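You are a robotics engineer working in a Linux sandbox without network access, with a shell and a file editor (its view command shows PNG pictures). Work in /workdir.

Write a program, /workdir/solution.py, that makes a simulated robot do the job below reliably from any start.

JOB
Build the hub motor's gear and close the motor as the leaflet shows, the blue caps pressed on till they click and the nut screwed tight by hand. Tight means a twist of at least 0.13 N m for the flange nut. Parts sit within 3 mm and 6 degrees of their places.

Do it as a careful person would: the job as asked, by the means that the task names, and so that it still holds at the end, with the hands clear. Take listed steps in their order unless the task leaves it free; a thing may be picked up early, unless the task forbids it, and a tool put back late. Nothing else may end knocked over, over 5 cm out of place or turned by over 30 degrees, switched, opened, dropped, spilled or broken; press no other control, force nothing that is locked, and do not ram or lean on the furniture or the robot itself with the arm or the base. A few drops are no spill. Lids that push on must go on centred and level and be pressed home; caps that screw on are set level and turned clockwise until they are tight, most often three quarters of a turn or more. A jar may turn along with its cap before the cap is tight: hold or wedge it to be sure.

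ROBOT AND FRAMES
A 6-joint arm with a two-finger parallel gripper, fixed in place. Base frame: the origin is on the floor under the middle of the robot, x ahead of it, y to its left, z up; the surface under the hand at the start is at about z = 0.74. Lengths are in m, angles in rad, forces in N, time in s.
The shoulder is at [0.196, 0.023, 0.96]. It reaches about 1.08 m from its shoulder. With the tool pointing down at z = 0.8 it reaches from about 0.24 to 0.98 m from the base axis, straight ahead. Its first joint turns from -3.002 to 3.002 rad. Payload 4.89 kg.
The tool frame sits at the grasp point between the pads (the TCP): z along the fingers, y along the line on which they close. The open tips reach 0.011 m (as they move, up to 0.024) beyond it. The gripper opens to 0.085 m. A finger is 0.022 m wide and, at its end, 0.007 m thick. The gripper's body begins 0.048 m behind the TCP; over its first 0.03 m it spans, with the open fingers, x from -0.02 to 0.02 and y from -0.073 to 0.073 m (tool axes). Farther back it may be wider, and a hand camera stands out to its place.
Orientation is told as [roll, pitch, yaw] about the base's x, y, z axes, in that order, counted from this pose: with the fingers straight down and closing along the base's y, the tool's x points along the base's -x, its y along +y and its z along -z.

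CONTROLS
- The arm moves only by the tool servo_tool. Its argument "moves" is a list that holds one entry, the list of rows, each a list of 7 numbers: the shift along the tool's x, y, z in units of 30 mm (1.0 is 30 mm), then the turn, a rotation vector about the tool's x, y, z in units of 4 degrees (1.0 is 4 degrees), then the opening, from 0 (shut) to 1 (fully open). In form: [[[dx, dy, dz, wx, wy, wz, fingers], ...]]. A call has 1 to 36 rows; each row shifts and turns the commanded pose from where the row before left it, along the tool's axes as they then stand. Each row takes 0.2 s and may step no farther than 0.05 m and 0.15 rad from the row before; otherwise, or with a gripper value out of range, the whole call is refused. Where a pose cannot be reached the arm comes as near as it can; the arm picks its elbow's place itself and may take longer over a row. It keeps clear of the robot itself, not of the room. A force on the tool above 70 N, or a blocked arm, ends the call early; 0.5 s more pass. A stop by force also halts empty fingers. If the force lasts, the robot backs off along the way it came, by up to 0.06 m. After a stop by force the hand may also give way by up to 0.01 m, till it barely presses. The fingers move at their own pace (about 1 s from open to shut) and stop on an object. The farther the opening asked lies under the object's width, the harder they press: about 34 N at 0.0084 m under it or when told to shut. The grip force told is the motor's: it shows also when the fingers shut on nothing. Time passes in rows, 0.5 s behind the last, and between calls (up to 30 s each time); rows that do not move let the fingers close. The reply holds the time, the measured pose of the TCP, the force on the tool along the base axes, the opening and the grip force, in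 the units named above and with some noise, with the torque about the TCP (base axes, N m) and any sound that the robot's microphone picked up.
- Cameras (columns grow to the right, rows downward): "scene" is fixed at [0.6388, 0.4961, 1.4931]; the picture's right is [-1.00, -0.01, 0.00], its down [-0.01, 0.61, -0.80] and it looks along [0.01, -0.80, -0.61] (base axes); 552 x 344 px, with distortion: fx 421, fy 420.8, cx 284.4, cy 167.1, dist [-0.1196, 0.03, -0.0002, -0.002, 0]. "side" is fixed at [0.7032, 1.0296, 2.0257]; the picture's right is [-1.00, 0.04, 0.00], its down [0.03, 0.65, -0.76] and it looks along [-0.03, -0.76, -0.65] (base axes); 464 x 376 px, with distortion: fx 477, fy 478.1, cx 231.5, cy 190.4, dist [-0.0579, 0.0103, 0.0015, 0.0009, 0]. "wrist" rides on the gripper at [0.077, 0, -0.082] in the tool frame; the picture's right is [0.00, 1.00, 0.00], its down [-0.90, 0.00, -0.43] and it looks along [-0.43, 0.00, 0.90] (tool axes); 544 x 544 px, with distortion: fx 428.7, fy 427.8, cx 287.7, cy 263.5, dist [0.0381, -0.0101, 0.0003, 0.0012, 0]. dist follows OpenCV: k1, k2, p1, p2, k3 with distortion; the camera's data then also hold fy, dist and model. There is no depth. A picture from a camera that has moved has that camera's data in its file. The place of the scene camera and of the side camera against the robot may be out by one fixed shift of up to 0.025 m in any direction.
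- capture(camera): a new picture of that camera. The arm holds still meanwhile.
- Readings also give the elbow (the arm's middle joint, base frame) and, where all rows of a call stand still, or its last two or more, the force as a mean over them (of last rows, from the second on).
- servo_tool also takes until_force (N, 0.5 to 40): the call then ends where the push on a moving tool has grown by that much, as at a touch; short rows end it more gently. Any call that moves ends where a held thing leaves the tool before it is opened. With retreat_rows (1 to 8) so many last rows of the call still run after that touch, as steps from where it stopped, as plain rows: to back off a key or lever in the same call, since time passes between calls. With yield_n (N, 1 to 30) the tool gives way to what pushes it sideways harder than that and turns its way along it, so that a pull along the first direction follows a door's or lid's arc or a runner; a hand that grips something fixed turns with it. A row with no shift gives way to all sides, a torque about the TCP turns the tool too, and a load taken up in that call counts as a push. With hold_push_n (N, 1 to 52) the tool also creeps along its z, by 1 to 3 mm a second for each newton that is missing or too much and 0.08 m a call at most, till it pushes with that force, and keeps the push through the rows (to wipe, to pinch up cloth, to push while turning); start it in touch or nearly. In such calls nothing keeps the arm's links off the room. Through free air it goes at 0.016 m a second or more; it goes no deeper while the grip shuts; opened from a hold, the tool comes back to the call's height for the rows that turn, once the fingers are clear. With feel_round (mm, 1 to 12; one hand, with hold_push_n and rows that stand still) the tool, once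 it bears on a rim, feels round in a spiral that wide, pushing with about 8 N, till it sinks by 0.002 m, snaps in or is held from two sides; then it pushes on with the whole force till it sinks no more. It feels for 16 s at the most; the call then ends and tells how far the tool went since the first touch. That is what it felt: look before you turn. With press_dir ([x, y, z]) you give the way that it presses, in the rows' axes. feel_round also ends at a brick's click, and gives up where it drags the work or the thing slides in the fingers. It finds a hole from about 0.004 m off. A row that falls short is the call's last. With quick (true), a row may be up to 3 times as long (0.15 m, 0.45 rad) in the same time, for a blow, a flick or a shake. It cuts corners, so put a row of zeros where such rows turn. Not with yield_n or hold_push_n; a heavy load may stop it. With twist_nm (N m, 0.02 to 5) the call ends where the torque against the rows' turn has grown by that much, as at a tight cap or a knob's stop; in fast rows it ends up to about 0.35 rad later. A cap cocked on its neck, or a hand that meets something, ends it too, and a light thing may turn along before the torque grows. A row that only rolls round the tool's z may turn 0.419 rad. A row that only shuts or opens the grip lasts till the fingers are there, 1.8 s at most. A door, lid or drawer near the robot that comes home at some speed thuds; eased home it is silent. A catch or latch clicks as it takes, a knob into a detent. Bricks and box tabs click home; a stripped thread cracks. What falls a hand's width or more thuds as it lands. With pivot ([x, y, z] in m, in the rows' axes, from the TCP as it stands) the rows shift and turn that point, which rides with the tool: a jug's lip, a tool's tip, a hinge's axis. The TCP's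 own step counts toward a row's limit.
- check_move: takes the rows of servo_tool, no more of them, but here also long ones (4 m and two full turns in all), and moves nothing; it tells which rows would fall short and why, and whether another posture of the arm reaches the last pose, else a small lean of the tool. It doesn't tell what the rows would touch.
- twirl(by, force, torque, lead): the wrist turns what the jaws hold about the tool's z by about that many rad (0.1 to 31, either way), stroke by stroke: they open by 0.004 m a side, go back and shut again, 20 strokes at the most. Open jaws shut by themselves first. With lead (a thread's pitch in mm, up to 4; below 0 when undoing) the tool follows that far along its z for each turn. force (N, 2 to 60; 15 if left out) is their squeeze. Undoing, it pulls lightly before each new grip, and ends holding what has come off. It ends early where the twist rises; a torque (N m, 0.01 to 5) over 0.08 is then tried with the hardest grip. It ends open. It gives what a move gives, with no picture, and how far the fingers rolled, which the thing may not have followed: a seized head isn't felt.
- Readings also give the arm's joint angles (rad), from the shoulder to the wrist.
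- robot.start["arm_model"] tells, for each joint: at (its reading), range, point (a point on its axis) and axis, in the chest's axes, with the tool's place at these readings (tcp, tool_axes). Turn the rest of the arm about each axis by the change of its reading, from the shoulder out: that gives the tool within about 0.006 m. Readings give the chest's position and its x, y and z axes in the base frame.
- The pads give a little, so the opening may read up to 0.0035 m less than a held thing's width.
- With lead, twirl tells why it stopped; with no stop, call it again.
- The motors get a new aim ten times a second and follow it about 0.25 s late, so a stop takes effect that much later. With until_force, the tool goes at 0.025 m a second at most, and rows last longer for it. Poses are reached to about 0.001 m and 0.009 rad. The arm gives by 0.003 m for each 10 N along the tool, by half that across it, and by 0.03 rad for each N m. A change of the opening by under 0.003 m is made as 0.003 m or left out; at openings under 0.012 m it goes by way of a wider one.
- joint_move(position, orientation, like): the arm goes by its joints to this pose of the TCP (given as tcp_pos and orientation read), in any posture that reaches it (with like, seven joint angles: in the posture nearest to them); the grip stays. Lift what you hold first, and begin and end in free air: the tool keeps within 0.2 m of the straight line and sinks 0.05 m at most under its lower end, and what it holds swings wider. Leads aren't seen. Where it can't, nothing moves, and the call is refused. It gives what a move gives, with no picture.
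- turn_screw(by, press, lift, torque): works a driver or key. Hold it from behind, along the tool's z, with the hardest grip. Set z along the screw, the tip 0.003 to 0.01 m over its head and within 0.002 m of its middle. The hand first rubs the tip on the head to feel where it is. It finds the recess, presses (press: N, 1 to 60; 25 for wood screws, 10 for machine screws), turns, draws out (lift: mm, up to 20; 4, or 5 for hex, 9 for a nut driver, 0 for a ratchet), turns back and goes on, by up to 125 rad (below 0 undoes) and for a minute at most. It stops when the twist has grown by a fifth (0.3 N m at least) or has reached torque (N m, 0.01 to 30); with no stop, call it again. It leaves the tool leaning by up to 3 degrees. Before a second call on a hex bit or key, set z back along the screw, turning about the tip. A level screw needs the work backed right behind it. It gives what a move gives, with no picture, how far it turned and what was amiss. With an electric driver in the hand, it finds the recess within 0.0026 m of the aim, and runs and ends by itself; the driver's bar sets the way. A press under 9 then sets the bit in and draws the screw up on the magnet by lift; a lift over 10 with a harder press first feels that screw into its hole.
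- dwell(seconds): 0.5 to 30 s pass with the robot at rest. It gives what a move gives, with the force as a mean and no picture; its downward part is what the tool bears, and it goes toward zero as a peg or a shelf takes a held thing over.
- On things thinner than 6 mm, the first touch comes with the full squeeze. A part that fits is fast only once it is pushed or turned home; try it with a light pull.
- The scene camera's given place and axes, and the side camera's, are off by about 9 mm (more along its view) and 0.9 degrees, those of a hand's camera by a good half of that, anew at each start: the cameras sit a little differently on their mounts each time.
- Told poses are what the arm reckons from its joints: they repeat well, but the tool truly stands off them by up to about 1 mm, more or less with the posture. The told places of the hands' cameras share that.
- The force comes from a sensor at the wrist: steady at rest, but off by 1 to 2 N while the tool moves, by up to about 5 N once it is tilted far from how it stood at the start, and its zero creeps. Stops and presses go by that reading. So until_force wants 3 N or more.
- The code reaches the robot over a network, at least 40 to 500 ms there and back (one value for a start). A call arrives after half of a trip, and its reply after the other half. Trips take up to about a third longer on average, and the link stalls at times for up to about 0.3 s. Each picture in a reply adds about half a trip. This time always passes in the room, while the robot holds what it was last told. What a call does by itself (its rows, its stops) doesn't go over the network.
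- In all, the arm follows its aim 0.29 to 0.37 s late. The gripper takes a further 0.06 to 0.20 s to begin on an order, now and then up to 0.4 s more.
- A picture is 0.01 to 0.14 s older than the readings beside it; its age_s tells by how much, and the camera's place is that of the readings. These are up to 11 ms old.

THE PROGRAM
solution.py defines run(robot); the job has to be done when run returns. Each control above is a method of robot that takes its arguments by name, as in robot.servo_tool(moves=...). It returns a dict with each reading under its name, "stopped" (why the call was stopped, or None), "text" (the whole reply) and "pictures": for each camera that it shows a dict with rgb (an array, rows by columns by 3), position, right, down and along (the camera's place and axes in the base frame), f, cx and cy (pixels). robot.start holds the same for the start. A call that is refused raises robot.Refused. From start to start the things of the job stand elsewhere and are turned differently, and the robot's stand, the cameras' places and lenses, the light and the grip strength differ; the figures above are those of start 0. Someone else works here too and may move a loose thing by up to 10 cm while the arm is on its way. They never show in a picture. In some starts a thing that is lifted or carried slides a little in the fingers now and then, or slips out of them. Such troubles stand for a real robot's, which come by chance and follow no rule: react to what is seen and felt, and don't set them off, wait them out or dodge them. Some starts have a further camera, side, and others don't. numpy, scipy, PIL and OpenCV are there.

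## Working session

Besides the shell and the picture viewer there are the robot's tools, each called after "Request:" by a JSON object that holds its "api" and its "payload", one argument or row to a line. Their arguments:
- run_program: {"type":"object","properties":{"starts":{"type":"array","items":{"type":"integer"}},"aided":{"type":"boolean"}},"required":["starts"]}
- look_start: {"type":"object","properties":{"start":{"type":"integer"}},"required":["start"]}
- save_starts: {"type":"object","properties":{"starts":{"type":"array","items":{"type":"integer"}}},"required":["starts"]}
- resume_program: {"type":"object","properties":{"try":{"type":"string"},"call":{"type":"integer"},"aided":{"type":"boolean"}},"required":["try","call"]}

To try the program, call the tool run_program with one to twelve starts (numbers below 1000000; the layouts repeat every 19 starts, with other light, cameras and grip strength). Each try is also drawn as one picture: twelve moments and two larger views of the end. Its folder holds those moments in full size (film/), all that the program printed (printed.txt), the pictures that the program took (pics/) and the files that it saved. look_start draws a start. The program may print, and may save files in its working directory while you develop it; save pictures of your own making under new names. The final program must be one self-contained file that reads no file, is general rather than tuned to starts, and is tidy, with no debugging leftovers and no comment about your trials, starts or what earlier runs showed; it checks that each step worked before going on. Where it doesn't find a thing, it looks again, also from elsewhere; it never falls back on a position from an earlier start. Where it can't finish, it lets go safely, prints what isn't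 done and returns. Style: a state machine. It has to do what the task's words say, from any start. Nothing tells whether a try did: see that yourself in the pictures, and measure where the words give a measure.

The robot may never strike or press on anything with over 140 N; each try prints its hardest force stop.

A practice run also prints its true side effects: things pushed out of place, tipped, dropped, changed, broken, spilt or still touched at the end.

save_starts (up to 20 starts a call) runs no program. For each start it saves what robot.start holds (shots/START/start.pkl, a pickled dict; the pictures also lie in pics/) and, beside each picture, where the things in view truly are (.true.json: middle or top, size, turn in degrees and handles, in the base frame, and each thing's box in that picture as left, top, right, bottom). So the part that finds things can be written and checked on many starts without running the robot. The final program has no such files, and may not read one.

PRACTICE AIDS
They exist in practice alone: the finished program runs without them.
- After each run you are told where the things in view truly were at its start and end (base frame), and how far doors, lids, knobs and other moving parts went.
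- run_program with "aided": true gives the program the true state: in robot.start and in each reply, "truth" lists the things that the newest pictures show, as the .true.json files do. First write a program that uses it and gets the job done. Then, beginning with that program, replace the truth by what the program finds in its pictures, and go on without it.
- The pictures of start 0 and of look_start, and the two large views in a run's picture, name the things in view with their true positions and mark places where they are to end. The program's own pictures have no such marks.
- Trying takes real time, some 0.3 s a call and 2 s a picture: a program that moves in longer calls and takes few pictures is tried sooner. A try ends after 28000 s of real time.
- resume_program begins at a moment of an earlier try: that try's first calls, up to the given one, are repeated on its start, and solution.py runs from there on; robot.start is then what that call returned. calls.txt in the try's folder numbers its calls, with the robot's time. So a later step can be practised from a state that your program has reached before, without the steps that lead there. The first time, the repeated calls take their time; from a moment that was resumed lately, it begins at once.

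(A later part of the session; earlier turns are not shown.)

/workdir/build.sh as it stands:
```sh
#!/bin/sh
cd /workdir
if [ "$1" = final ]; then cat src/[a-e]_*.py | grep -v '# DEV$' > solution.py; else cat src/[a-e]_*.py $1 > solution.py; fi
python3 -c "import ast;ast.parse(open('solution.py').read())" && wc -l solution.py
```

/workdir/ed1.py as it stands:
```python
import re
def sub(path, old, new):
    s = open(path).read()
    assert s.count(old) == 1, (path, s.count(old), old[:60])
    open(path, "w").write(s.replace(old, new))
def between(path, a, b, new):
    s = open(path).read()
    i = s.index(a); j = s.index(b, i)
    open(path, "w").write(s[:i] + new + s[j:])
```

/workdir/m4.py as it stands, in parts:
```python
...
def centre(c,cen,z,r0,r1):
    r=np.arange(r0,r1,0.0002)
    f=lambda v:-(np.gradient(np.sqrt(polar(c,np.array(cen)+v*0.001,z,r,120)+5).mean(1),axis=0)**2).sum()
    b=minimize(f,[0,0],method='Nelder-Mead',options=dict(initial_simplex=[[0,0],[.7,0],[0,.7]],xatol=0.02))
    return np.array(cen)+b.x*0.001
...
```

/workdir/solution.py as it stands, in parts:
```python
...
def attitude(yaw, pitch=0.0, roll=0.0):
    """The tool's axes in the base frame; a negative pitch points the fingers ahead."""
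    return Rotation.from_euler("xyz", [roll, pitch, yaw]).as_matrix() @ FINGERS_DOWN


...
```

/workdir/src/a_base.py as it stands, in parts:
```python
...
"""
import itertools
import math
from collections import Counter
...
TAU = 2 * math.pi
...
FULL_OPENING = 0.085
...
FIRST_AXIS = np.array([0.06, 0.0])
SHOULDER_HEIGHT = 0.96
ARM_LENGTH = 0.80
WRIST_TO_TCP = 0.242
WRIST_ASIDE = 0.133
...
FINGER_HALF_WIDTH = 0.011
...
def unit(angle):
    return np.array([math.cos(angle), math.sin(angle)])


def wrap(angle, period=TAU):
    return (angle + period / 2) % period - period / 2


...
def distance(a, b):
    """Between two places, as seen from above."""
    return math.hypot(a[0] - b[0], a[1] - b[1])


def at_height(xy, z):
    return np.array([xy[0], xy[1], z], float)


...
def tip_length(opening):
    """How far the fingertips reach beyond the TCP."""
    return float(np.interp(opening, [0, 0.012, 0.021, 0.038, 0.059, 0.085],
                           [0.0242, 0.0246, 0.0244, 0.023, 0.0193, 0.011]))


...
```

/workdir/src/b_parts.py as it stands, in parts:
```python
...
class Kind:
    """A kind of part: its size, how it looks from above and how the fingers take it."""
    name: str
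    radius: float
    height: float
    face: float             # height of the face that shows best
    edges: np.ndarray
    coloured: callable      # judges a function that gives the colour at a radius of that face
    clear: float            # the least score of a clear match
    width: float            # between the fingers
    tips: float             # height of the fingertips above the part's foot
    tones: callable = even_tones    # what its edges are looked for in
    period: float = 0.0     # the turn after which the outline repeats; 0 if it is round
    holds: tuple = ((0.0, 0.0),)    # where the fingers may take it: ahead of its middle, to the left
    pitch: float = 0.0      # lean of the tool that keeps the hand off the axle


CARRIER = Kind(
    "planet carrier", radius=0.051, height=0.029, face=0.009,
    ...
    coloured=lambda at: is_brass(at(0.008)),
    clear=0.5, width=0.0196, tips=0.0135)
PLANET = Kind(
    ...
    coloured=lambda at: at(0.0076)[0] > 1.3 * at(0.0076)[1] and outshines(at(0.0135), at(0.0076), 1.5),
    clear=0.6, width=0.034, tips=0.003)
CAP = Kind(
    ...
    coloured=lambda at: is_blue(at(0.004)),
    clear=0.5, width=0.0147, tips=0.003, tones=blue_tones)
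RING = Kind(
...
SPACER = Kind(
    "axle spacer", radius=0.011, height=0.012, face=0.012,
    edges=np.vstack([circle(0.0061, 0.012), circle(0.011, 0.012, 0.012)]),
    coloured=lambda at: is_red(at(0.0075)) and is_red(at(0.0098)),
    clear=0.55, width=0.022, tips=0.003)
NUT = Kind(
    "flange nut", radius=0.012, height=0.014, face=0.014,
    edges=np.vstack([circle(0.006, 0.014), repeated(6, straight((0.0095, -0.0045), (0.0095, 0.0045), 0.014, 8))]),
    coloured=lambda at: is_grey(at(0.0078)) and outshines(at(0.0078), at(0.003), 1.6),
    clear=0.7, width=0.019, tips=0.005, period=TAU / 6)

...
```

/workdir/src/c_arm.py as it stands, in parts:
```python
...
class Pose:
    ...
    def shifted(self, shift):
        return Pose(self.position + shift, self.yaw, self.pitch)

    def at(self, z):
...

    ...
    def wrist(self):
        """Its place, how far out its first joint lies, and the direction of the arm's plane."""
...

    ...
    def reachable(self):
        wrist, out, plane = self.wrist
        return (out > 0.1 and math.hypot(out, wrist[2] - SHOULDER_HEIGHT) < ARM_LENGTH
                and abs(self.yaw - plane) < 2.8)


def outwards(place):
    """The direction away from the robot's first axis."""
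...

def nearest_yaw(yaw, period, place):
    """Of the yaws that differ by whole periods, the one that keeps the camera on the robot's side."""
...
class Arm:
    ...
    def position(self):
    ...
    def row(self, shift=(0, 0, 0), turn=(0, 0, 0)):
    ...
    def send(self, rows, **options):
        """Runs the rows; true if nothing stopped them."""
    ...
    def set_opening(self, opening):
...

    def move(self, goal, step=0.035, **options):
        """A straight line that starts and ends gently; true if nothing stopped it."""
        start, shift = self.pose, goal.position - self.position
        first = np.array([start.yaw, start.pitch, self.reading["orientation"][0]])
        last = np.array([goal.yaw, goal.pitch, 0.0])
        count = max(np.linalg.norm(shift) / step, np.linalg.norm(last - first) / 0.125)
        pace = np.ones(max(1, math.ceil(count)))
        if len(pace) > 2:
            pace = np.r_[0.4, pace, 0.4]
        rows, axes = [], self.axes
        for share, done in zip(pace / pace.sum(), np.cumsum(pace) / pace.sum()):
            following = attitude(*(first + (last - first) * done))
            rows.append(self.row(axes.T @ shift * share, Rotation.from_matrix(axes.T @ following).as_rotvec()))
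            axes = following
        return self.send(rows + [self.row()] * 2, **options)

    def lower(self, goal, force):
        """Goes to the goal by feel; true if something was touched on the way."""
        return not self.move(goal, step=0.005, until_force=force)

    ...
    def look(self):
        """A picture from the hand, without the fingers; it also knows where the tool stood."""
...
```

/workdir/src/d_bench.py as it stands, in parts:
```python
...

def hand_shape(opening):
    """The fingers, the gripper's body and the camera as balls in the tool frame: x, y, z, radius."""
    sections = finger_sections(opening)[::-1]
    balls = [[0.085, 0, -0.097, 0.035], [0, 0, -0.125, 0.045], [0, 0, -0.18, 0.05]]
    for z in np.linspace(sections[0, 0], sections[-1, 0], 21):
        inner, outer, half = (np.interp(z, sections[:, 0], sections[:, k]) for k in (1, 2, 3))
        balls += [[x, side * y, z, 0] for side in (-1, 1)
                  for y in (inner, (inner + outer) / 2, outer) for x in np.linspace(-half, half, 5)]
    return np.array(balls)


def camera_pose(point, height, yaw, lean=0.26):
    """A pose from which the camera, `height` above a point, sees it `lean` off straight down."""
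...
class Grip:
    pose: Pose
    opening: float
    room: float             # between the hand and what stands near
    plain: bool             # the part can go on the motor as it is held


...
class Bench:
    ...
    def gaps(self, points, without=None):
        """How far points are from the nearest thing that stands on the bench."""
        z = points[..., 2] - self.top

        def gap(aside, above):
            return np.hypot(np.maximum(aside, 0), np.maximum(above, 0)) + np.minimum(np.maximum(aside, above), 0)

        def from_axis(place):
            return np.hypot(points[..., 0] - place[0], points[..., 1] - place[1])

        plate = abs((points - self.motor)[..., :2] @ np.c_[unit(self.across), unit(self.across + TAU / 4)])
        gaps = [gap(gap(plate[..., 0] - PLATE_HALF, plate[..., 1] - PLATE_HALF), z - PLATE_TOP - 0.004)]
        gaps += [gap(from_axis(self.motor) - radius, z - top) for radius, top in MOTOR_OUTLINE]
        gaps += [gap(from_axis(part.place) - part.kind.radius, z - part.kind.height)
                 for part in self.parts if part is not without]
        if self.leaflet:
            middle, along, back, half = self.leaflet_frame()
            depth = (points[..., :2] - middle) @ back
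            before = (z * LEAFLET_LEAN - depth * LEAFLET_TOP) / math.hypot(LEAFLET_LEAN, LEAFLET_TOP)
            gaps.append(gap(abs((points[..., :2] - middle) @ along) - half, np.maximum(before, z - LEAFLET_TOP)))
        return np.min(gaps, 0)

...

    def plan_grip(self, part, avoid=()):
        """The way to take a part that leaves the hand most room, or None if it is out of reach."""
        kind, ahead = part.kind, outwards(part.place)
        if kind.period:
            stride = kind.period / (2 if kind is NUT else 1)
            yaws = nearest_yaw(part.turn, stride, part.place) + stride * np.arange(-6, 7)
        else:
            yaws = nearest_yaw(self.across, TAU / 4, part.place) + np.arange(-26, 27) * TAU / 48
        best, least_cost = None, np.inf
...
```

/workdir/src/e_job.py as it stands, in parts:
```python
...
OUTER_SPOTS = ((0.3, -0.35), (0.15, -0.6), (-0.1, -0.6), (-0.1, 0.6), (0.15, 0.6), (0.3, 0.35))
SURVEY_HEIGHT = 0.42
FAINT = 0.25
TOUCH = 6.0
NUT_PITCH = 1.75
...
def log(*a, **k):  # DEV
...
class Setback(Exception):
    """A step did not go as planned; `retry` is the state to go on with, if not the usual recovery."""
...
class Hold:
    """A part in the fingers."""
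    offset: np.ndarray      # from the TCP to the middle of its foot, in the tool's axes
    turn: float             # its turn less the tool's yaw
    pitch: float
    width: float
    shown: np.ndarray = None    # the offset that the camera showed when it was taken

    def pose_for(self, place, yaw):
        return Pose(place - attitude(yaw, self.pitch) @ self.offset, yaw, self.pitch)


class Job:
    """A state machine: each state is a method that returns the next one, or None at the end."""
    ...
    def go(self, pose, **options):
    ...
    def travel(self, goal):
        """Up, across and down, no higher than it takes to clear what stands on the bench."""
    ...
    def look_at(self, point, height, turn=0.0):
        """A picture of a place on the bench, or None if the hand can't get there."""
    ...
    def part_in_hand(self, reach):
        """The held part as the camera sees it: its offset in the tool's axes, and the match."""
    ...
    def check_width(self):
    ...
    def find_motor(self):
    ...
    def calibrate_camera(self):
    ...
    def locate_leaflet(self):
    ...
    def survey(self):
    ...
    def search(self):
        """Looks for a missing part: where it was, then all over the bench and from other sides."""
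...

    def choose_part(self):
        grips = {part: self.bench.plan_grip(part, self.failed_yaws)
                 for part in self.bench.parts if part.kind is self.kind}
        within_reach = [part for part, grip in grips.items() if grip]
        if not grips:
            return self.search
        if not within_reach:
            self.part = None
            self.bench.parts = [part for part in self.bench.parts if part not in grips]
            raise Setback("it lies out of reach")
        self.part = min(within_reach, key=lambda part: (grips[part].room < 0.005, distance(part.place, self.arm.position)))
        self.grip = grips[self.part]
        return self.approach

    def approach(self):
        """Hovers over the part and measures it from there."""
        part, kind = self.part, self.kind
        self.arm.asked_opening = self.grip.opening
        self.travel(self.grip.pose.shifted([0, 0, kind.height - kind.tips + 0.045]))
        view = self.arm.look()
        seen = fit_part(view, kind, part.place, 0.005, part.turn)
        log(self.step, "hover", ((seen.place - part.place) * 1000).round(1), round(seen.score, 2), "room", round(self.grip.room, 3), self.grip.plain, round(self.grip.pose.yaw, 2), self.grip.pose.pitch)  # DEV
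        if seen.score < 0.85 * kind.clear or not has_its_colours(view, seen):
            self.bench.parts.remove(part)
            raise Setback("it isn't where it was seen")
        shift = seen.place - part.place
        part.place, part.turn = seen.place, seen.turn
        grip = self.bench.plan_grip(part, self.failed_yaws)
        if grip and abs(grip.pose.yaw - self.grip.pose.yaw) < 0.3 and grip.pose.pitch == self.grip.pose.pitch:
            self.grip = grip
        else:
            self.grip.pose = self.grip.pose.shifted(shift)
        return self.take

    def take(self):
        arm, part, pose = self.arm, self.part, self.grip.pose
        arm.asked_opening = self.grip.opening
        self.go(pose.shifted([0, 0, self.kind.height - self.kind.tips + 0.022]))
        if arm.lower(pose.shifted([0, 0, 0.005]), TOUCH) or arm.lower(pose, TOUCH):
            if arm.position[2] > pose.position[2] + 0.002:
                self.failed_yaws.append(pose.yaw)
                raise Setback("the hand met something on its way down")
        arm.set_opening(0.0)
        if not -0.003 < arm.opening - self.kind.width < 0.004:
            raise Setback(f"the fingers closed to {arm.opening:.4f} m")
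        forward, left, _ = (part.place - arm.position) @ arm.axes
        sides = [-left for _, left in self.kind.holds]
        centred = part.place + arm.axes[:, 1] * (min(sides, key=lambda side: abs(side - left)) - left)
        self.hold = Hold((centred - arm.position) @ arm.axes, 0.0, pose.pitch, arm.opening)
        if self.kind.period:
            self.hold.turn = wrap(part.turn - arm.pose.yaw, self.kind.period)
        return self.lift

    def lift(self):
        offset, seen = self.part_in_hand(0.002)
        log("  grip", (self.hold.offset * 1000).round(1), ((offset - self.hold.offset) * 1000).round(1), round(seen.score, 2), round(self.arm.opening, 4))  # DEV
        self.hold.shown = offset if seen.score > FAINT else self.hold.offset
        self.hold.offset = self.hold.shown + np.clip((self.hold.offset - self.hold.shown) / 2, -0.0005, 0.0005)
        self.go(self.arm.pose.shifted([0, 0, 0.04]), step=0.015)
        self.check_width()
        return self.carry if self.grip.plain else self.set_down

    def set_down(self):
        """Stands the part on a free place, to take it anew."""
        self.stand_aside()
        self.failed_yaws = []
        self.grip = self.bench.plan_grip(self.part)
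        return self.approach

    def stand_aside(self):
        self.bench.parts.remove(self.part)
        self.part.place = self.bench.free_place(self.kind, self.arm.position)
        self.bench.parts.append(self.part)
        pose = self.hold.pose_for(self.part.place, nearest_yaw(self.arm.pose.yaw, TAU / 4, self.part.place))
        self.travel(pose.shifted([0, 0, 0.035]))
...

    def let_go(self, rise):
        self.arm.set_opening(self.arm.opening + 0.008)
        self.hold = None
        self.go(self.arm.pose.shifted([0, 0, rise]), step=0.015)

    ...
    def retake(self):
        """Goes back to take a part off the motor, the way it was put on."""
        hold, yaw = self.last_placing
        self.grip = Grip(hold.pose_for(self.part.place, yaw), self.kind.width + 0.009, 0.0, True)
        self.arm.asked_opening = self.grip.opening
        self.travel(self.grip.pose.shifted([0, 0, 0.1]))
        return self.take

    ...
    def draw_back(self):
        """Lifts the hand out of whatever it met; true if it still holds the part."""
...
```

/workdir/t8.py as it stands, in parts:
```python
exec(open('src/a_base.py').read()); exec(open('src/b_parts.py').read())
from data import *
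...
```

```bash
cd /workdir && python3 - <<'EOF'
import glob,re
for f in sorted(glob.glob('runs/018*/log.txt'))+sorted(glob.glob('runs/017*/printed.txt')):
    t=open(f).read()
    for m in re.finditer(r'(?:ring gear hover.*\n|lies off centre.*\n(?:   at.*\n)?)  grip (\[.*?\]) (\[.*?\]) (\S+) (\S+)\n  above (\[.*?\]) (\S+) \S+ (\S+)\n  entry (\[.*?\]) short (\[.*?\]).*\n  seated (\[.*?\]) (\S+)',t):
        print(f[14:16],'side',m[1].split()[-2][:3],'g',m[2],m[3],m[4],'ab',m[5],m[6],m[7],'sh',m[9],'seat',m[10],m[11])
EOF
grep -n "" runs/018_start71/calls.txt | awk '$2>650 && $2<670'
```

```text
65 side -51 g [-0.9  0.6 -0.3] 0.85 0.0096 ab [-0.3 -0.2 -0.1] 0.72 0.0096 sh [-0.63  0.02  0.84] seat [-0.14 -1.11] 0.56
66 side -51 g [-1.7 -0.  -0.6] 0.9 0.0097 ab [-0.  -0.   0.1] 0.87 0.0097 sh [-0.04 -0.17  0.68] seat [-0.14 -0.56] 0.62
67 side -51 g [-1.4 -0.5 -0.5] 0.73 0.0096 ab [0.1 0.1 0.1] 0.67 0.0096 sh [ 0.27 -0.06  0.9 ] seat [ 0.83 -0.56] 0.6
68 side 30. g [-0.9  0.6 -0.3] 0.84 0.0092 ab [ 0.1 -0.4  0. ] 0.8 0.0092 sh [-0.25  0.32  0.57] seat [-0.14 -0.69] 0.58
69 side -51 g [-2.7  0.9 -1. ] 0.91 0.0091 ab [-0.  -0.1  0.3] 0.91 0.0091 sh [-0.06  0.12  0.58] seat [-0.56  0.  ] 0.54
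70 side 51. g [ 1.7 -0.9  0.6] 0.93 0.0092 ab [-0.4  0.4 -0.3] 0.94 0.0092 sh [0.27 0.54 0.45] seat [ 0.56 -0.14] 0.58
71 side -51 g [-0.2 -0.5 -0.1] 0.82 0.0092 ab [-0.5  0.1 -0.2] 0.78 0.0092 sh [-0.1   0.24  0.61] seat [-0.14 -0.97] 0.6
72 side -51 g [-1.3 -0.2 -0.5] 0.82 0.0092 ab [0.1 0.4 0.1] 0.76 0.0092 sh [ 0.67 -0.33  0.22] seat [-0.14 -0.97] 0.59
73 side -51 g [-2.5 -1.1 -0.9] 0.96 0.0093 ab [-0.2 -0.3  0.2] 0.87 0.0093 sh [0.95 0.67 0.55] seat [ 1.11 -0.56] 0.51
74 side -51 g [-2.7 -1.3 -1. ] 0.77 0.0091 ab [-0.1  0.2  0.3] 0.75 0.0091 sh [-0.39 -0.02  0.86] seat [ 2.36 -1.11] 0.61
74 side -51 g [-0.6 -1.2 -0.2] 0.61 0.0091 ab [0.2 0.  0.1] 0.73 0.0091 sh [-0.19  0.87 -0.05] seat [ 2.5  -0.28] 0.62
74 side -51 g [-0.3 -1.1 -0.1] 0.62 0.0091 ab [-0.1 -0.  -0. ] 0.73 0.0091 sh [ 0.84  0.53 -0.17] seat [2.08 1.11] 0.62
74 side 28. g [ 0.1 -1.5  0. ] 0.62 0.0091 ab [-0.3  0.3 -0.1] 0.76 0.0091 sh [0.   0.   0.26] seat [ 2.08 -0.14] 0.6
75 side -51 g [-1.6 -0.9 -0.6] 0.79 0.0091 ab [0.1 0.5 0.1] 0.71 0.0091 sh [ 0.88 -0.15  0.36] seat [ 0.   -1.39] 0.6
57 side 51. g [-2.4 -0.6 -0.9] 0.89 0.0092 ab [ 0.3 -0.5  0.4] 0.81 0.0092 sh [0.52 0.12 0.63] seat [ 0.97 -0.42] 0.58
60 side -51 g [ 0.2 -0.6  0.1] 0.96 0.0091 ab [-0.6 -0.3 -0.2] 0.88 0.0091 sh [ 0.29 -0.38  0.97] seat [-0.97 -1.25] 0.63
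61 side 51. g [-2.9  0.2 -1.1] 0.93 0.0092 ab [-0.3  0.4  0.2] 0.85 0.0092 sh [0.46 0.51 0.56] seat [1.53 0.56] 0.61
61 side 51. g [-0.2 -0.9 -0.1] 0.5 0.0092 ab [0.3 1.3 0.1] 0.88 0.0092 sh [0.43 0.69 0.05] seat [0.28 1.11] 0.58
62 side 51. g [-1.8  0.5 -0.6] 0.96 0.0092 ab [ 0.1 -0.2  0.2] 0.82 0.0092 sh [ 0.88 -0.21  0.66] seat [0.56 0.  ] 0.58
63 side 51. g [-2.2  0.6 -0.8] 0.78 0.0094 ab [-0.4 -0.4  0.1] 0.69 0.0094 sh [0.29 0.76 1.18] seat [1.53 0.97] 0.58
63 side 51. g [0.2 0.9 0.1] 0.6 0.0094 ab [-0.1 -0.7 -0. ] 0.7 0.0094 sh [-0.42  0.12  0.32] seat [0.97 0.28] 0.56
64 side -51 g [-1.1 -0.9 -0.4] 0.8 0.0092 ab [-0.1 -0.4 -0. ] 0.84 0.0092 sh [ 0.8  -1.07  1.07] seat [-1.39 -1.81] 0.59
64 side -51 g [ 0.8 -1.1  0.3] 0.58 0.0092 ab [-0.2  0.  -0.1] 0.84 0.0092 sh [-0.   -0.41  0.58] seat [ 0.   -1.25] 0.58
318:318 651.2 s servo_tool
319:319 651.5 s capture
320:320 655.4 s servo_tool
321:321 658.4 s servo_tool
322:322 658.7 s capture
323:323 660.4 s servo_tool
324:324 662.3 s servo_tool
325:325 663.7 s servo_tool
326:326 665.8 s servo_tool
327:327 667.1 s servo_tool
328:328 669.5 s servo_tool
```

```bash
cd /workdir && cp solution.py sol_v1_dev.py && cat > dev_reach.py <<'EOF'


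def run(robot):
    r = robot.servo_tool(moves=[[[0,0,0,0,0,0,0.4]]*2])
    print(r["tcp_pos"], r["orientation"], r["joint angles"])
    ro, pi, ya = r["orientation"]
    A = attitude(ya, pi, ro); p = np.array(r["tcp_pos"])
    def chk(goal, yaw, pitch):
        B = attitude(yaw, pitch)
        # up, across+turn, down in small rows
        rows = [[*(A.T @ (goal + [0,0,0.1] - p) / 0.03), *(Rotation.from_matrix(A.T @ B).as_rotvec() / math.radians(4)), 0.4]]
        rows += [[*(B.T @ [0,0,-0.01] / 0.03), 0,0,0, 0.4]] * 10
        c = robot.check_move(moves=[[[float(v) for v in row] for row in rows]])
        return c
    g = np.array([0.265, -0.174, 0.769])
    c = chk(g, -0.7, 0); print(c.keys()); print(c["text"])
    for yaw in (-2.8, -2.27, -1.75, -1.2, -0.2, 0.35, 0.87, 1.4):
        print(yaw, chk(g, yaw, 0)["text"][:230])
    for pitch in (0.15, 0.3, -0.15):
        print("pitch", pitch, chk(g, -0.7, pitch)["text"][:230])
EOF
./build.sh dev_reach.py
```

```text
1346 solution.py
```

Request:
{"api": "resume_program", "payload": {
  "try": "018_start71",
  "call": 321
}}

```text
start 71: the program ran to its end; ended at 664 s after 13 calls; force stops 0; side effects: none; picture: runs/019_start71/film.png
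truly, at the start (base frame, m): planet carrier middle [0.794, 0.201, 0.754], turned -20.0 degrees; sun gear middle [0.569, 0.036, 0.751], turned 138.0 degrees; planet gear middle [0.77, -0.066, 0.746], turned -22.0 degrees; planet gear middle [0.745, 0.082, 0.746], turned 53.0 degrees; planet gear middle [0.905, 0.0, 0.746], turned 88.0 degrees; ring gear middle [0.459, -0.306, 0.746], turned -55.0 degrees; motor cover middle [0.282, -0.398, 0.763], turned 151.0 degrees; axle spacer middle [0.389, -0.151, 0.746], turned 53.0 degrees; pin cap middle [0.482, -0.073, 0.745], turned -98.0 degrees; pin cap middle [0.592, -0.004, 0.745], turned 160.0 degrees; pin cap middle [0.68, 0.049, 0.745], turned -59.0 degrees; flange nut middle [0.265, -0.174, 0.747], turned -71.0 degrees
truly, at the end (base frame, m): planet carrier middle [0.585, -0.162, 0.82], turned -135.0 degrees; sun gear middle [0.58, -0.156, 0.826], turned 130.0 degrees; planet gear middle [0.601, -0.177, 0.821], turned -58.0 degrees; planet gear middle [0.587, -0.127, 0.821], turned -59.0 degrees; planet gear middle [0.551, -0.164, 0.821], turned 104.0 degrees; ring gear middle [0.58, -0.156, 0.822], turned -74.0 degrees; motor cover middle [0.58, -0.156, 0.838], turned -166.0 degrees; axle spacer middle [0.58, -0.155, 0.866], turned 59.0 degrees; pin cap middle [0.601, -0.177, 0.833], turned -134.0 degrees; pin cap middle [0.587, -0.127, 0.833], turned 25.0 degrees; pin cap middle [0.551, -0.164, 0.833], turned -51.0 degrees; flange nut middle [0.265, -0.174, 0.747], turned -71.0 degrees
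05, -0.705] [-1.227, -0.276, 0.0, 2.728, 2.447, 1.571, -0.524]
dict_keys(['stopped', 'text', 'would fall short', 'pictures'])
would fall short: row 10, 11 (row 10: the arm would meet the robot's body; short by 0.009 m and 0.0 rad; no clear posture reaches the last pose from here; it does with the tool turned by [-0.017, 0.262, 0.0] rad about the base axes)
-2.8 would fall short: row 10, 11 (row 10: the arm would meet the robot's body; short by 0.009 m and 0.0 rad; no clear posture reaches the last pose from here; it does with the tool turned by [0.244, 0.087, 0.0] rad about the base axes
-2.27 would fall short: row 10, 11 (row 10: the arm would meet the robot's body; short by 0.009 m and 0.0 rad; no clear posture reaches the last pose from here; it does with the tool turned by [0.175, 0.209, 0.0] rad about the base axes
-1.75 would fall short: row 10, 11 (row 10: the arm would meet the robot's body; short by 0.009 m and 0.0 rad; no clear posture reaches the last pose from here; it does with the tool turned by [0.052, 0.262, 0.0] rad about the base axes
-1.2 would fall short: row 10, 11 (row 10: the arm would meet the robot's body; short by 0.009 m and 0.0 rad; no clear posture reaches the last pose from here; it does with the tool turned by [-0.087, 0.244, 0.0] rad about the base axe
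-0.2 would fall short: row 10, 11 (row 10: the arm would meet the robot's body; short by 0.009 m and 0.0 rad; no clear posture reaches the last pose from here; it does with the tool turned by [-0.262, 0.052, 0.0] rad about the base axe
0.35 would fall short: row 10, 11 (row 10: the arm would meet the robot's body; short by 0.009 m and 0.0 rad; no clear posture reaches the last pose from here; it does with the tool turned by [-0.244, -0.087, 0.0] rad about the base ax
0.87 would fall short: row 10, 11 (row 10: the arm would meet the robot's body; short by 0.009 m and 0.0 rad; no clear posture reaches the last pose from here; it does with the tool turned by [-0.175, -0.192, 0.0] rad about the base ax
1.4 would fall short: row 10, 11 (row 10: the arm would meet the robot's body; short by 0.009 m and 0.0 rad; no clear posture reaches the last pose from here; it does with the tool turned by [-0.052, -0.262, 0.0] rad about the base ax
pitch 0.15 every row is in reach
pitch 0.3 every row is in reach
pitch -0.15 would fall short: row 3, 4, 5, 6, 7, 8, 9, 10, 11 (row 3: the arm would meet the robot's body; short by 0.009 m and 0.0 rad; another posture of the arm reaches the last pose)
```

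```bash
cd /workdir && cat > dev_reach.py <<'EOF'


def run(robot):
    import re
    r = robot.servo_tool(moves=[[[0,0,0,0,0,0,0.4]]*2])
    ro, pi, ya = r["orientation"]
    A = attitude(ya, pi, ro); p = np.array(r["tcp_pos"])
    for ang in (-1.2, -0.7, 0.0, 0.5):
      for z, dyaw, pitch in ((0.765, 0, 0), (0.85, 0, 0), (0.95, 0, 0), (1.1, 0, 0), (0.765, 1.57, 0), (0.765, -1.57, 0), (0.765, 0, 0.35), (0.765, 0, -0.5), (0.765, 0, 1.0), (0.765, 1.57, 1.0), (0.765, -1.57, 1.0)):
        yaw = ang + dyaw
        B = attitude(yaw, pitch)
        far = 0.55
        g = at_height(FIRST_AXIS + far * unit(ang), z)
        rows = [[*(A.T @ (g - p) / 0.03), *(Rotation.from_matrix(A.T @ B).as_rotvec() / math.radians(4)), 0.4]]
        rows += [[*(B.T @ [*(-0.012 * unit(ang)), 0] / 0.03), 0,0,0, 0.4]] * 35
        t = robot.check_move(moves=[[[float(v) for v in row] for row in rows]])["text"]
        m = re.search(r"row (\d+)", t)
        if m:
            d = far - 0.012 * (int(m[1]) - 2)
            w, out, plane = Pose(at_height(FIRST_AXIS + d * unit(ang), z), yaw, pitch).wrist
            print(ang, z, dyaw, pitch, "last ok", round(d, 3), "out", round(out, 3), "dz", round(w[2] - 0.96, 3), "r", round(math.hypot(out, w[2] - 0.96), 3), re.search(r"\(row \d+: (.{0,30})", t)[1])
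        else: print(ang, z, dyaw, pitch, t[:40])
EOF
./build.sh dev_reach.py
```

```text
1348 solution.py
```

Request:
{"api": "resume_program", "payload": {
  "try": "018_start71",
  "call": 321
}}

```text
start 71: the program ran to its end; ended at 674 s after 45 calls; force stops 0; side effects: none; picture: runs/020_start71/film.png
truly, at the start (base frame, m): planet carrier middle [0.794, 0.201, 0.754], turned -20.0 degrees; sun gear middle [0.569, 0.036, 0.751], turned 138.0 degrees; planet gear middle [0.77, -0.066, 0.746], turned -22.0 degrees; planet gear middle [0.745, 0.082, 0.746], turned 53.0 degrees; planet gear middle [0.905, 0.0, 0.746], turned 88.0 degrees; ring gear middle [0.459, -0.306, 0.746], turned -55.0 degrees; motor cover middle [0.282, -0.398, 0.763], turned 151.0 degrees; axle spacer middle [0.389, -0.151, 0.746], turned 53.0 degrees; pin cap middle [0.482, -0.073, 0.745], turned -98.0 degrees; pin cap middle [0.592, -0.004, 0.745], turned 160.0 degrees; pin cap middle [0.68, 0.049, 0.745], turned -59.0 degrees; flange nut middle [0.265, -0.174, 0.747], turned -71.0 degrees
truly, at the end (base frame, m): motor cover middle [0.58, -0.156, 0.838], turned -166.0 degrees; axle spacer middle [0.58, -0.155, 0.866], turned 59.0 degrees; flange nut middle [0.265, -0.174, 0.747], turned -71.0 degrees
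.57 0 last ok 0.274 out 0.14 dz 0.047 r 0.147 the arm would meet the robot's
-0.7 0.765 -1.57 0 last ok 0.274 out 0.14 dz 0.047 r 0.147 the arm would meet the robot's
-0.7 0.765 0 0.35 last ok 0.19 out 0.138 dz 0.032 r 0.142 the arm would meet the robot's
-0.7 0.765 0 -0.5 last ok 0.394 out 0.144 dz 0.017 r 0.145 the arm would meet the robot's
-0.7 0.765 0 1.0 last ok 0.178 out 0.258 dz -0.064 r 0.266 the arm would meet the robot's
-0.7 0.765 1.57 1.0 last ok 0.19 out 0.145 dz -0.064 r 0.158 the arm would meet the robot's
-0.7 0.765 -1.57 1.0 last ok 0.262 out 0.204 dz -0.064 r 0.214 the arm would meet the robot's
0.0 0.765 0 0 last ok 0.274 out 0.14 dz 0.047 r 0.147 the arm would meet the robot's
0.0 0.85 0 0 last ok 0.226 out 0.083 dz 0.132 r 0.156 the arm would meet the robot's
0.0 0.95 0 0 last ok 0.19 out 0.036 dz 0.232 r 0.235 the arm would meet the robot's
0.0 1.1 0 0 last ok 0.142 out -0.05 dz 0.382 r 0.385 the arm can't take that pose f
0.0 0.765 1.57 0 last ok 0.274 out 0.14 dz 0.047 r 0.147 the arm would meet the robot's
0.0 0.765 -1.57 0 last ok 0.274 out 0.14 dz 0.047 r 0.147 the arm would meet the robot's
0.0 0.765 0 0.35 last ok 0.19 out 0.138 dz 0.032 r 0.142 the arm would meet the robot's
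0.0 0.765 0 -0.5 last ok 0.394 out 0.144 dz 0.017 r 0.145 the arm would meet the robot's
0.0 0.765 0 1.0 every row is in reach
0.0 0.765 1.57 1.0 last ok 0.178 out 0.136 dz -0.064 r 0.15 the arm would meet the robot's
0.0 0.765 -1.57 1.0 last ok 0.178 out 0.136 dz -0.064 r 0.15 the arm would meet the robot's
0.5 0.765 0 0 last ok 0.274 out 0.14 dz 0.047 r 0.147 the arm would meet the robot's
0.5 0.85 0 0 last ok 0.226 out 0.083 dz 0.132 r 0.156 the arm would meet the robot's
0.5 0.95 0 0 last ok 0.19 out 0.036 dz 0.232 r 0.235 the arm would meet the robot's
0.5 1.1 0 0 last ok 0.142 out -0.05 dz 0.382 r 0.385 the arm can't take that pose f
0.5 0.765 1.57 0 last ok 0.274 out 0.14 dz 0.047 r 0.147 the arm would meet the robot's
0.5 0.765 -1.57 0 last ok 0.274 out 0.14 dz 0.047 r 0.147 the arm would meet the robot's
0.5 0.765 0 0.35 last ok 0.19 out 0.138 dz 0.032 r 0.142 the arm would meet the robot's
0.5 0.765 0 -0.5 last ok 0.562 out 0.326 dz 0.017 r 0.326 the arm would meet the robot's
0.5 0.765 0 1.0 last ok 0.166 out 0.245 dz -0.064 r 0.253 the arm would meet the robot's
0.5 0.765 1.57 1.0 last ok 0.226 out 0.174 dz -0.064 r 0.185 the arm would meet the robot's
0.5 0.765 -1.57 1.0 last ok 0.178 out 0.136 dz -0.064 r 0.15 the arm would meet the robot's
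```

```bash
cd /workdir && cat runs/020_start71/printed.txt | head -24
```

```text
-1.2 0.765 0 0 last ok 0.274 out 0.14 dz 0.047 r 0.147 the arm would meet the robot's
-1.2 0.85 0 0 last ok 0.226 out 0.083 dz 0.132 r 0.156 the arm would meet the robot's
-1.2 0.95 0 0 last ok 0.19 out 0.036 dz 0.232 r 0.235 the arm would meet the robot's
-1.2 1.1 0 0 last ok 0.142 out -0.05 dz 0.382 r 0.385 the arm can't take that pose f
-1.2 0.765 1.57 0 last ok 0.298 out 0.167 dz 0.047 r 0.173 the arm would meet the robot's
-1.2 0.765 -1.57 0 last ok 0.298 out 0.167 dz 0.047 r 0.173 the arm would meet the robot's
-1.2 0.765 0 0.35 last ok 0.262 out 0.218 dz 0.032 r 0.221 the arm would meet the robot's
-1.2 0.765 0 -0.5 last ok 0.394 out 0.144 dz 0.017 r 0.145 the arm would meet the robot's
-1.2 0.765 0 1.0 last ok 0.262 out 0.346 dz -0.064 r 0.352 the arm would meet the robot's
-1.2 0.765 1.57 1.0 last ok 0.286 out 0.225 dz -0.064 r 0.234 the arm would meet the robot's
-1.2 0.765 -1.57 1.0 last ok 0.43 out 0.357 dz -0.064 r 0.363 the arm would meet the robot's
-0.7 0.765 0 0 last ok 0.274 out 0.14 dz 0.047 r 0.147 the arm would meet the robot's
-0.7 0.85 0 0 last ok 0.226 out 0.083 dz 0.132 r 0.156 the arm would meet the robot's
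-0.7 0.95 0 0 last ok 0.19 out 0.036 dz 0.232 r 0.235 the arm would meet the robot's
-0.7 1.1 0 0 last ok 0.142 out -0.05 dz 0.382 r 0.385 the arm can't take that pose f
-0.7 0.765 1.57 0 last ok 0.274 out 0.14 dz 0.047 r 0.147 the arm would meet the robot's
-0.7 0.765 -1.57 0 last ok 0.274 out 0.14 dz 0.047 r 0.147 the arm would meet the robot's
-0.7 0.765 0 0.35 last ok 0.19 out 0.138 dz 0.032 r 0.142 the arm would meet the robot's
-0.7 0.765 0 -0.5 last ok 0.394 out 0.144 dz 0.017 r 0.145 the arm would meet the robot's
-0.7 0.765 0 1.0 last ok 0.178 out 0.258 dz -0.064 r 0.266 the arm would meet the robot's
-0.7 0.765 1.57 1.0 last ok 0.19 out 0.145 dz -0.064 r 0.158 the arm would meet the robot's
-0.7 0.765 -1.57 1.0 last ok 0.262 out 0.204 dz -0.064 r 0.214 the arm would meet the robot's
0.0 0.765 0 0 last ok 0.274 out 0.14 dz 0.047 r 0.147 the arm would meet the robot's
0.0 0.85 0 0 last ok 0.226 out 0.083 dz 0.132 r 0.156 the arm would meet the robot's
```

```bash
cd /workdir && git init -q 2>/dev/null; git add src build.sh >/dev/null 2>&1; git -c user.name=x -c user.email=x@x commit -qm v1 2>&1 | tail -1; cp -r src src_v1; cat > ed2.py <<'EOF'
from ed1 import *
A, B, C, D, J = ("src/a_base.py", "src/b_parts.py", "src/c_arm.py", "src/d_bench.py", "src/e_job.py")
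sub(A, "import itertools\n", "import heapq\nimport itertools\n")
sub(A, "ARM_LENGTH = 0.80\n", "ARM_FOLDED = 0.165\nARM_LENGTH = 0.80\n")
sub(C, "return (out > 0.1 and math.hypot(out, wrist[2] - SHOULDER_HEIGHT) < ARM_LENGTH", "return (out > 0.08 and ARM_FOLDED < math.hypot(out, wrist[2] - SHOULDER_HEIGHT) < ARM_LENGTH")
between(C, "    def move(self, goal", "    def lower(self", '''    def rows_to(self, goal, shares):
        """Rows along the straight line to a pose, each of them this share of the way."""
        start, shift = self.pose, goal.position - self.position
        first = np.array([start.yaw, start.pitch, self.reading["orientation"][0]])
        last = np.array([goal.yaw, goal.pitch, 0.0])
        rows, axes = [], self.axes
        for share, done in zip(shares, np.cumsum(shares)):
            following = attitude(*(first + (last - first) * done))
            rows.append(self.row(axes.T @ shift * share, Rotation.from_matrix(axes.T @ following).as_rotvec()))
            axes = following
        return rows

    def can_reach(self, goal):
        """Whether the arm gets down to this pose from above without meeting itself."""
        down = self.row(goal.axes.T @ [0, 0, -0.03])
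        rows = self.rows_to(goal.shifted([0, 0, 0.06]), np.full(7, 1 / 7)) + [down] * 2
        short = self.robot.check_move(moves=[rows]).get("would fall short") or ""
        return not {"7", "8", "9"} & set(short.partition("(")[0])

    def move(self, goal, step=0.035, **options):
        """A straight line that starts and ends gently; true if nothing stopped it."""
        start = self.pose
        count = max(np.linalg.norm(goal.position - start.position) / step,
                    math.hypot(goal.yaw - start.yaw, goal.pitch - start.pitch) / 0.125)
        pace = np.ones(max(1, math.ceil(count)))
        if len(pace) > 2:
            pace = np.r_[0.4, pace, 0.4]
        return self.send(self.rows_to(goal, pace / pace.sum()) + [self.row()] * 2, **options)

''')
# parts
sub(B, "    pitch: float = 0.0      # lean of the tool that keeps the hand off the axle\n",
 '''    pitch: float = 0.0      # lean of the tool that keeps the hand off the axle
    body: tuple = ()        # of a part that may tip over: radius, bottom and top of each of its cylinders
    bores: tuple = ()       # ... radius and height of each mouth of its bore
''')
sub(B, "clear=0.5, width=0.0196, tips=0.0135)", "clear=0.5, width=0.0196, tips=0.0135,\n    body=((0.0127, 0.0, 0.012), (0.0099, 0.012, 0.022)), bores=((0.0061, 0.0), (0.0061, 0.022)))")
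sub(B, "clear=0.6, width=0.034, tips=0.003)", "clear=0.6, width=0.034, tips=0.003,\n    body=((0.0178, 0.0, 0.012),), bores=((0.0062, 0.0), (0.0062, 0.012)))")
sub(B, "tips=0.003, tones=blue_tones)", "tips=0.003, tones=blue_tones,\n    body=((0.0074, 0.0, 0.0105),), bores=((0.004, 0.0),))")
sub(B, "clear=0.55, width=0.022, tips=0.003)", "clear=0.55, width=0.022, tips=0.003,\n    body=((0.011, 0.0, 0.012),), bores=((0.0061, 0.0), (0.0061, 0.012)))")
sub(B, "tips=0.005, period=TAU / 6)", "tips=0.005, period=TAU / 6,\n    body=((0.012, 0.0, 0.003), (0.0103, 0.003, 0.014)), bores=((0.006, 0.0), (0.006, 0.014)))")
sub(B, '''    turn: float
    score: float
''', '''    turn: float             # of a tipped part: the direction in which its top points
    score: float
    tilt: float = 0.0       # from upright

    @property
    def axis(self):
        return np.array([*(math.sin(self.tilt) * unit(self.turn)), math.cos(self.tilt)])

    @property
    def middle(self):
        return self.place + self.axis * self.kind.height / 2

    @property
    def half_height(self):
        return self.kind.height / 2 * abs(math.cos(self.tilt)) + self.kind.radius * math.sin(self.tilt)

    @property
    def upside_down(self):
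        return self.tilt > 0.75 * math.pi
''')
# bench
sub(D, "    plain: bool             # the part can go on the motor as it is held\n",
 '''    width: float            # between the fingers once they have closed
    plain: bool = True      # the part can go on the motor as it is held
    righting: bool = False  # leaning the tool will turn a tipped part towards upright
''')
sub(D, '''gap(from_axis(part.place) - part.kind.radius, z - part.kind.height)
''', '''gap(from_axis(part.middle) - part.kind.radius, points[..., 2] - part.middle[2] - part.half_height)
''')
s = open(D).read()
s = s[:s.index("    def plan_grip(self")] + '''    def ways_to_hold(self, part):
        """Yaw, place of upright fingertips, width between them, and the best pitch if it serves well."""
        kind = part.kind
        all_round = nearest_yaw(self.across, TAU / 4, part.place) + np.arange(-26, 27) * TAU / 48
        if not part.tilt:
            stride = kind.period / (2 if kind is NUT else 1)
            yaws = nearest_yaw(part.turn, stride, part.place) + stride * np.arange(-6, 7) if stride else all_round
            return [(yaw, part.place + [*(forward * unit(yaw) + left * unit(yaw + TAU / 4)), kind.tips],
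                     kind.width, kind.pitch) for yaw in yaws for forward, left in kind.holds]
        tips = at_height(part.middle, max(part.middle[2] - min(part.half_height, 0.008), self.top) + 0.002)
        girth = 2 * kind.body[0][0]
        if part.upside_down:
            return [(yaw, tips, girth, -0.45) for yaw in all_round]
        from_top = nearest_yaw(part.turn + math.pi, TAU, part.place)
        return [(from_top, tips + 0.003 * part.axis, girth, 0.0)] + [
            (from_top + k * TAU / 4, tips, kind.height if k % 2 else girth, None) for k in (-3, -2, -1, 1, 2, 3)]

    def grips(self, part, avoid=()):
        """The ways to take a part that are within reach, the best one first."""
        queue, order = [], itertools.count()
        for (yaw, tips, width, best), pitch, shift, margin in itertools.product(
                self.ways_to_hold(part), sorted({part.kind.pitch, 0.3, 0.15, 0.0, -0.15, -0.3, -0.45, -0.6}),
                (0, -0.004, 0.004, -0.007, 0.007), (0.013, 0.008)):
            from_low_corner = FINGER_HALF_WIDTH * math.cos(pitch) + np.sign(pitch) * shift
            if from_low_corner * math.tan(abs(pitch)) > 0.0042 or from_low_corner < 0.0035:
                continue
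            plain = not part.tilt and pitch == best and not shift
            righting = part.tilt > 0 and best is not None and pitch <= best
            cost = (5 * (not plain and not righting) + 3 * abs(pitch - (best or 0.0)) + 250 * abs(shift)
                    + (margin < 0.01) + abs(yaw - outwards(tips)) + 6 * sum(abs(yaw - old) < 0.3 for old in avoid))
            opening = max(width, 0.022 * (part.kind is NUT)) + margin
            heapq.heappush(queue, (cost, next(order), (yaw, pitch, tips, shift), Grip(None, opening, 0, width, plain, righting)))
        while queue:
            cost, number, (yaw, pitch, tips, shift), grip = entry = heapq.heappop(queue)
            if grip.pose:
                yield grip
                continue
            tips = tips + [*(shift * unit(yaw)), FINGER_HALF_WIDTH * abs(math.sin(pitch))]
            grip.pose = Pose(tips - tip_length(grip.width) * attitude(yaw, pitch)[:, 2], yaw, pitch)
            if grip.pose.reachable:
                shape = hand_shape(grip.opening) + [0, 0, tip_length(grip.width) - tip_length(grip.opening), 0]
                grip.room = self.room(grip.pose, shape, part)
                cost += np.interp(grip.room, [-0.05, 0, 0.002, 0.005, 0.012], [200, 16, 8, 2.5, 0])
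                heapq.heappush(queue, (cost, *entry[1:]))

    def free_places(self, part, near):
        """Places on the robot's side of the motor; those with room all round and close to `near` first."""
        places = np.array([self.place(depth, left) for depth in np.arange(-0.14, 0.03, 0.02)
                           for left in np.arange(-0.36, 0.37, 0.02)])
        room = np.minimum(self.gaps(places, part) - part.kind.radius, 0.05)
        out = np.linalg.norm(places[:, :2] - FIRST_AXIS, axis=1)
        far = np.linalg.norm((places - near)[:, :2], axis=1) + 5 * abs(out - out.clip(0.4, 0.78))
        return places[np.argsort(0.05 * far - room)]
'''
s = s.replace("def hand_shape(opening):", "@functools.lru_cache(64)\ndef hand_shape(opening):")
open(D, "w").write(s)
sub(A, "import heapq\n", "import functools\nimport heapq\n")
# job
sub(J, "SURVEY_HEIGHT = 0.42\n", "SURVEY_HEIGHT = 0.42\nRIGHTING_PITCH = 1.1\n")
between(J, "    def choose_part(self):", "    def approach(self):", '''    def best_grip(self, part):
        refused = []
        for grip in self.bench.grips(part, self.failed_yaws):
            if len(refused) > 20:
                break
            if all(pose.pitch != grip.pose.pitch or abs(pose.yaw - grip.pose.yaw) > 0.7 for pose in refused):
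                if self.arm.can_reach(grip.pose):
                    return grip
                refused.append(grip.pose)
        return None

    def choose_part(self):
        def crowded(part):
            grip = next(self.bench.grips(part, self.failed_yaws), None)
            return not grip or grip.room < 0.005

        parts = [part for part in self.bench.parts if part.kind is self.kind]
        if not parts:
            return self.search
        self.part = min(parts, key=lambda part: (crowded(part), distance(part.place, self.arm.position)))
        return self.plan_grip

    def plan_grip(self):
        self.grip = self.best_grip(self.part)
        if not self.grip:
            self.bench.parts.remove(self.part)
            raise Setback("it lies out of reach")
        return self.take if self.part.tilt else self.approach

''')
sub(J, "        grip = self.bench.plan_grip(part, self.failed_yaws)\n", "        grip = next(self.bench.grips(part, self.failed_yaws), None)\n")
between(J, "    def take(self):", "    def let_go(self", '''    def take(self):
        arm, part, grip = self.arm, self.part, self.grip
        arm.asked_opening = grip.opening
        self.travel(grip.pose.shifted([0, 0, 2 * part.half_height + 0.018]))
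        if not arm.lower(grip.pose.shifted([0, 0, 0.005]), TOUCH):
            arm.lower(grip.pose, TOUCH)
        if arm.position[2] > grip.pose.position[2] + 0.0025:
            self.failed_yaws.append(grip.pose.yaw)
            raise Setback("the hand didn't get down to it")
        arm.set_opening(0.0)
        if not -0.003 - 0.003 * bool(part.tilt) < arm.opening - grip.width < 0.004:
            raise Setback(f"the fingers closed to {arm.opening:.4f} m")
        offset = ((part.middle if part.tilt else part.place) - arm.position) @ arm.axes
        offset[1] = min((-left for _, left in self.kind.holds), key=lambda side: abs(side - offset[1]))
        turn = wrap(part.turn - arm.pose.yaw, TAU if part.tilt else self.kind.period or TAU)
        self.hold = Hold(offset, turn, RIGHTING_PITCH if grip.righting else grip.pose.pitch, arm.opening)
        return self.lift

    def lift(self):
        if self.grip.plain:
            offset, seen = self.part_in_hand(0.002)
            log("  grip", (self.hold.offset * 1000).round(1), ((offset - self.hold.offset) * 1000).round(1), round(seen.score, 2), round(self.arm.opening, 4))  # DEV
            self.hold.shown = offset if seen.score > FAINT else self.hold.offset
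            self.hold.offset = self.hold.shown + np.clip((self.hold.offset - self.hold.shown) / 2, -0.0005, 0.0005)
        self.go(self.arm.pose.shifted([0, 0, 0.04]), step=0.015)
        self.check_width()
        return self.carry if self.grip.plain else self.set_down

    def set_down(self):
        """Puts the part on a free place, to take it anew."""
        self.put_aside()
        self.failed_yaws = []
        return self.search if self.part.tilt else self.plan_grip

    def put_aside(self):
        hold, part = self.hold, self.part
        shape = hand_shape(hold.width + 0.008)
        for place in self.bench.free_places(part, self.arm.position):
            if self.grip.righting:
                yaws = outwards(place) + np.array([0, 0.5, -0.5, 1.0, -1.0])
            elif part.tilt:
                yaws = [outwards(place) - wrap(hold.turn + math.pi) / 2]
            else:
                yaws = [nearest_yaw(self.arm.pose.yaw, TAU / 4, place)]
            poses = (hold.pose_for(place, yaw) for yaw in yaws)
            pose = next((pose for pose in poses if pose.reachable and self.bench.room(pose, shape, part) > 0.012
                         and self.arm.can_reach(pose.shifted([0, 0, 0.01]))), None)
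            if pose:
                break
        else:
            raise Setback("there is no free place to put it")
        self.travel(pose.shifted([0, 0, 0.035]))
        self.arm.lower(pose.shifted([0, 0, -0.005]), 4.0)
        log("  put aside", place.round(3), round(pose.yaw, 2), pose.pitch, ((self.arm.position - pose.position) * 1000).round(1))  # DEV
        part.place, part.turn = place, self.arm.pose.yaw + hold.turn
        self.let_go(0.05)

''')
sub(J, "self.stand_aside()", "self.put_aside()")
sub(J, "self.kind.width + 0.009, 0.0, True)", "self.kind.width + 0.009, 0.0, self.kind.width)")
sub(J, '''        self.arm.asked_opening = self.grip.opening
        self.travel(self.grip.pose.shifted([0, 0, 0.1]))
        return self.take
''', '''        self.arm.asked_opening = self.grip.opening
        self.travel(self.grip.pose.shifted([0, 0, 0.1]))
        return self.take
''')
EOF
python3 ed2.py && cat > dev_tip.py <<'EOF'


import pickle


def run(robot):
    job = Job(robot); arm = job.arm
    job.find_motor(); job.calibrate_camera(); job.locate_leaflet(); job.survey()
    bench = job.bench
    shots = []
    def truth(kind, near):
        r = robot.capture(camera="wrist")
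        ts = [t for t in r["truth"] if t["name"] == kind.name] if isinstance(r["truth"], list) else r["truth"]
        log(str(ts)[:600])
        t = min(ts, key=lambda t: distance(t["middle"], near))
        return np.array(t["middle"]), t
    def pictures(kind, near, label):
        arm.set_opening(FULL_OPENING)
        views = [job.look_at(near, 0.32)]
        m, t = truth(kind, near)
        for turn in (0, 1.6, -1.6):
            pose = camera_pose(m, 0.17, outwards(m) + turn, lean=0.5)
            if pose:
                job.travel(pose); views.append(arm.look())
        shots.append((kind.name, label, m, t, [(v.picture, v.clear) for v in views if v]))
        pickle.dump((bench.motor, bench.across, arm.mount, bench.leaflet, [(p.kind.name, p.place) for p in bench.parts], shots), open("tipped.pkl", "wb"))
        return m
    def turn_over(part, grip):
        job.part, job.grip = part, grip
        grip.plain, grip.righting = False, True
        job.take(); job.lift(); job.put_aside()
        return arm.pose.yaw
    for done in (1, 2, 5, 10, 11):
        job.done = done; kind = job.kind
        try:
            part = min((p for p in bench.parts if p.kind is kind), key=lambda p: distance(p.place, FIRST_AXIS))
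            part.place = part.place.copy()
            grip = next(g for g in bench.grips(part) if g.pose.pitch == -0.45)
            yaw = turn_over(part, grip)
            m = pictures(kind, part.place, ("side", yaw))
            if kind is SPACER:
                part.place = at_height(m, bench.top); continue
            # its top now points ahead; take it as if its foot were its top
            part.tilt, part.turn = TAU / 4, yaw + math.pi
            part.place = at_height(m, bench.top + kind.body[0][0]) - part.axis * kind.height / 2
            grip = next(g for g in bench.grips(part) if g.righting)
            turn_over(part, grip)
            m = pictures(kind, part.place, ("down", 0))
            part.tilt, part.place = 0, at_height(m, bench.top)
        except Setback as e:
            print(kind.name, e); job.draw_back()
EOF
./build.sh dev_tip.py; python3 -c "
import json;print(json.load(open('start0/pics/000_wrist.true.json'))[:1])" 2>&1 | cut -c1-400; ls shots/1/pics | head; head -c 500 shots/1/pics/*scene.true.json
```

```text
bash: line 175: git: command not found
1461 solution.py
Traceback (most recent call last):
  File "<string>", line 2, in <module>
    import json;print(json.load(open('start0/pics/000_wrist.true.json'))[:1])
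                                ~~~~^^^^^^^^^^^^^^^^^^^^^^^^^^^^^^^^^^^
FileNotFoundError: [Errno 2] No such file or directory: 'start0/pics/000_wrist.true.json'
000_scene.json
000_scene.png
000_scene.true.json
000_side.json
000_side.png
000_side.true.json
000_wrist.json
000_wrist.png
000_wrist.true.json
{"time_s": 0.0, "things": [{"name": "planet carrier", "centre": [0.808, -0.215, 0.754], "size": [0.097, 0.084, 0.029], "yaw": -35.0, "tilt": 0, "foot_top_z": [0.74, 0.769], "box": [192, 191, 218, 216]}, {"name": "sun gear", "centre": [0.732, -0.277, 0.751], "size": [0.024, 0.024, 0.022], "yaw": 104.0, "tilt": 0, "foot_top_z": [0.74, 0.762], "box": [219, 182, 227, 191]}, {"name": "planet gear", "centre": [0.668, 0.061, 0.746], "size": [0.034, 0.034, 0.012], "yaw": 153.0, "tilt": 0, "foot_top_z": 
```

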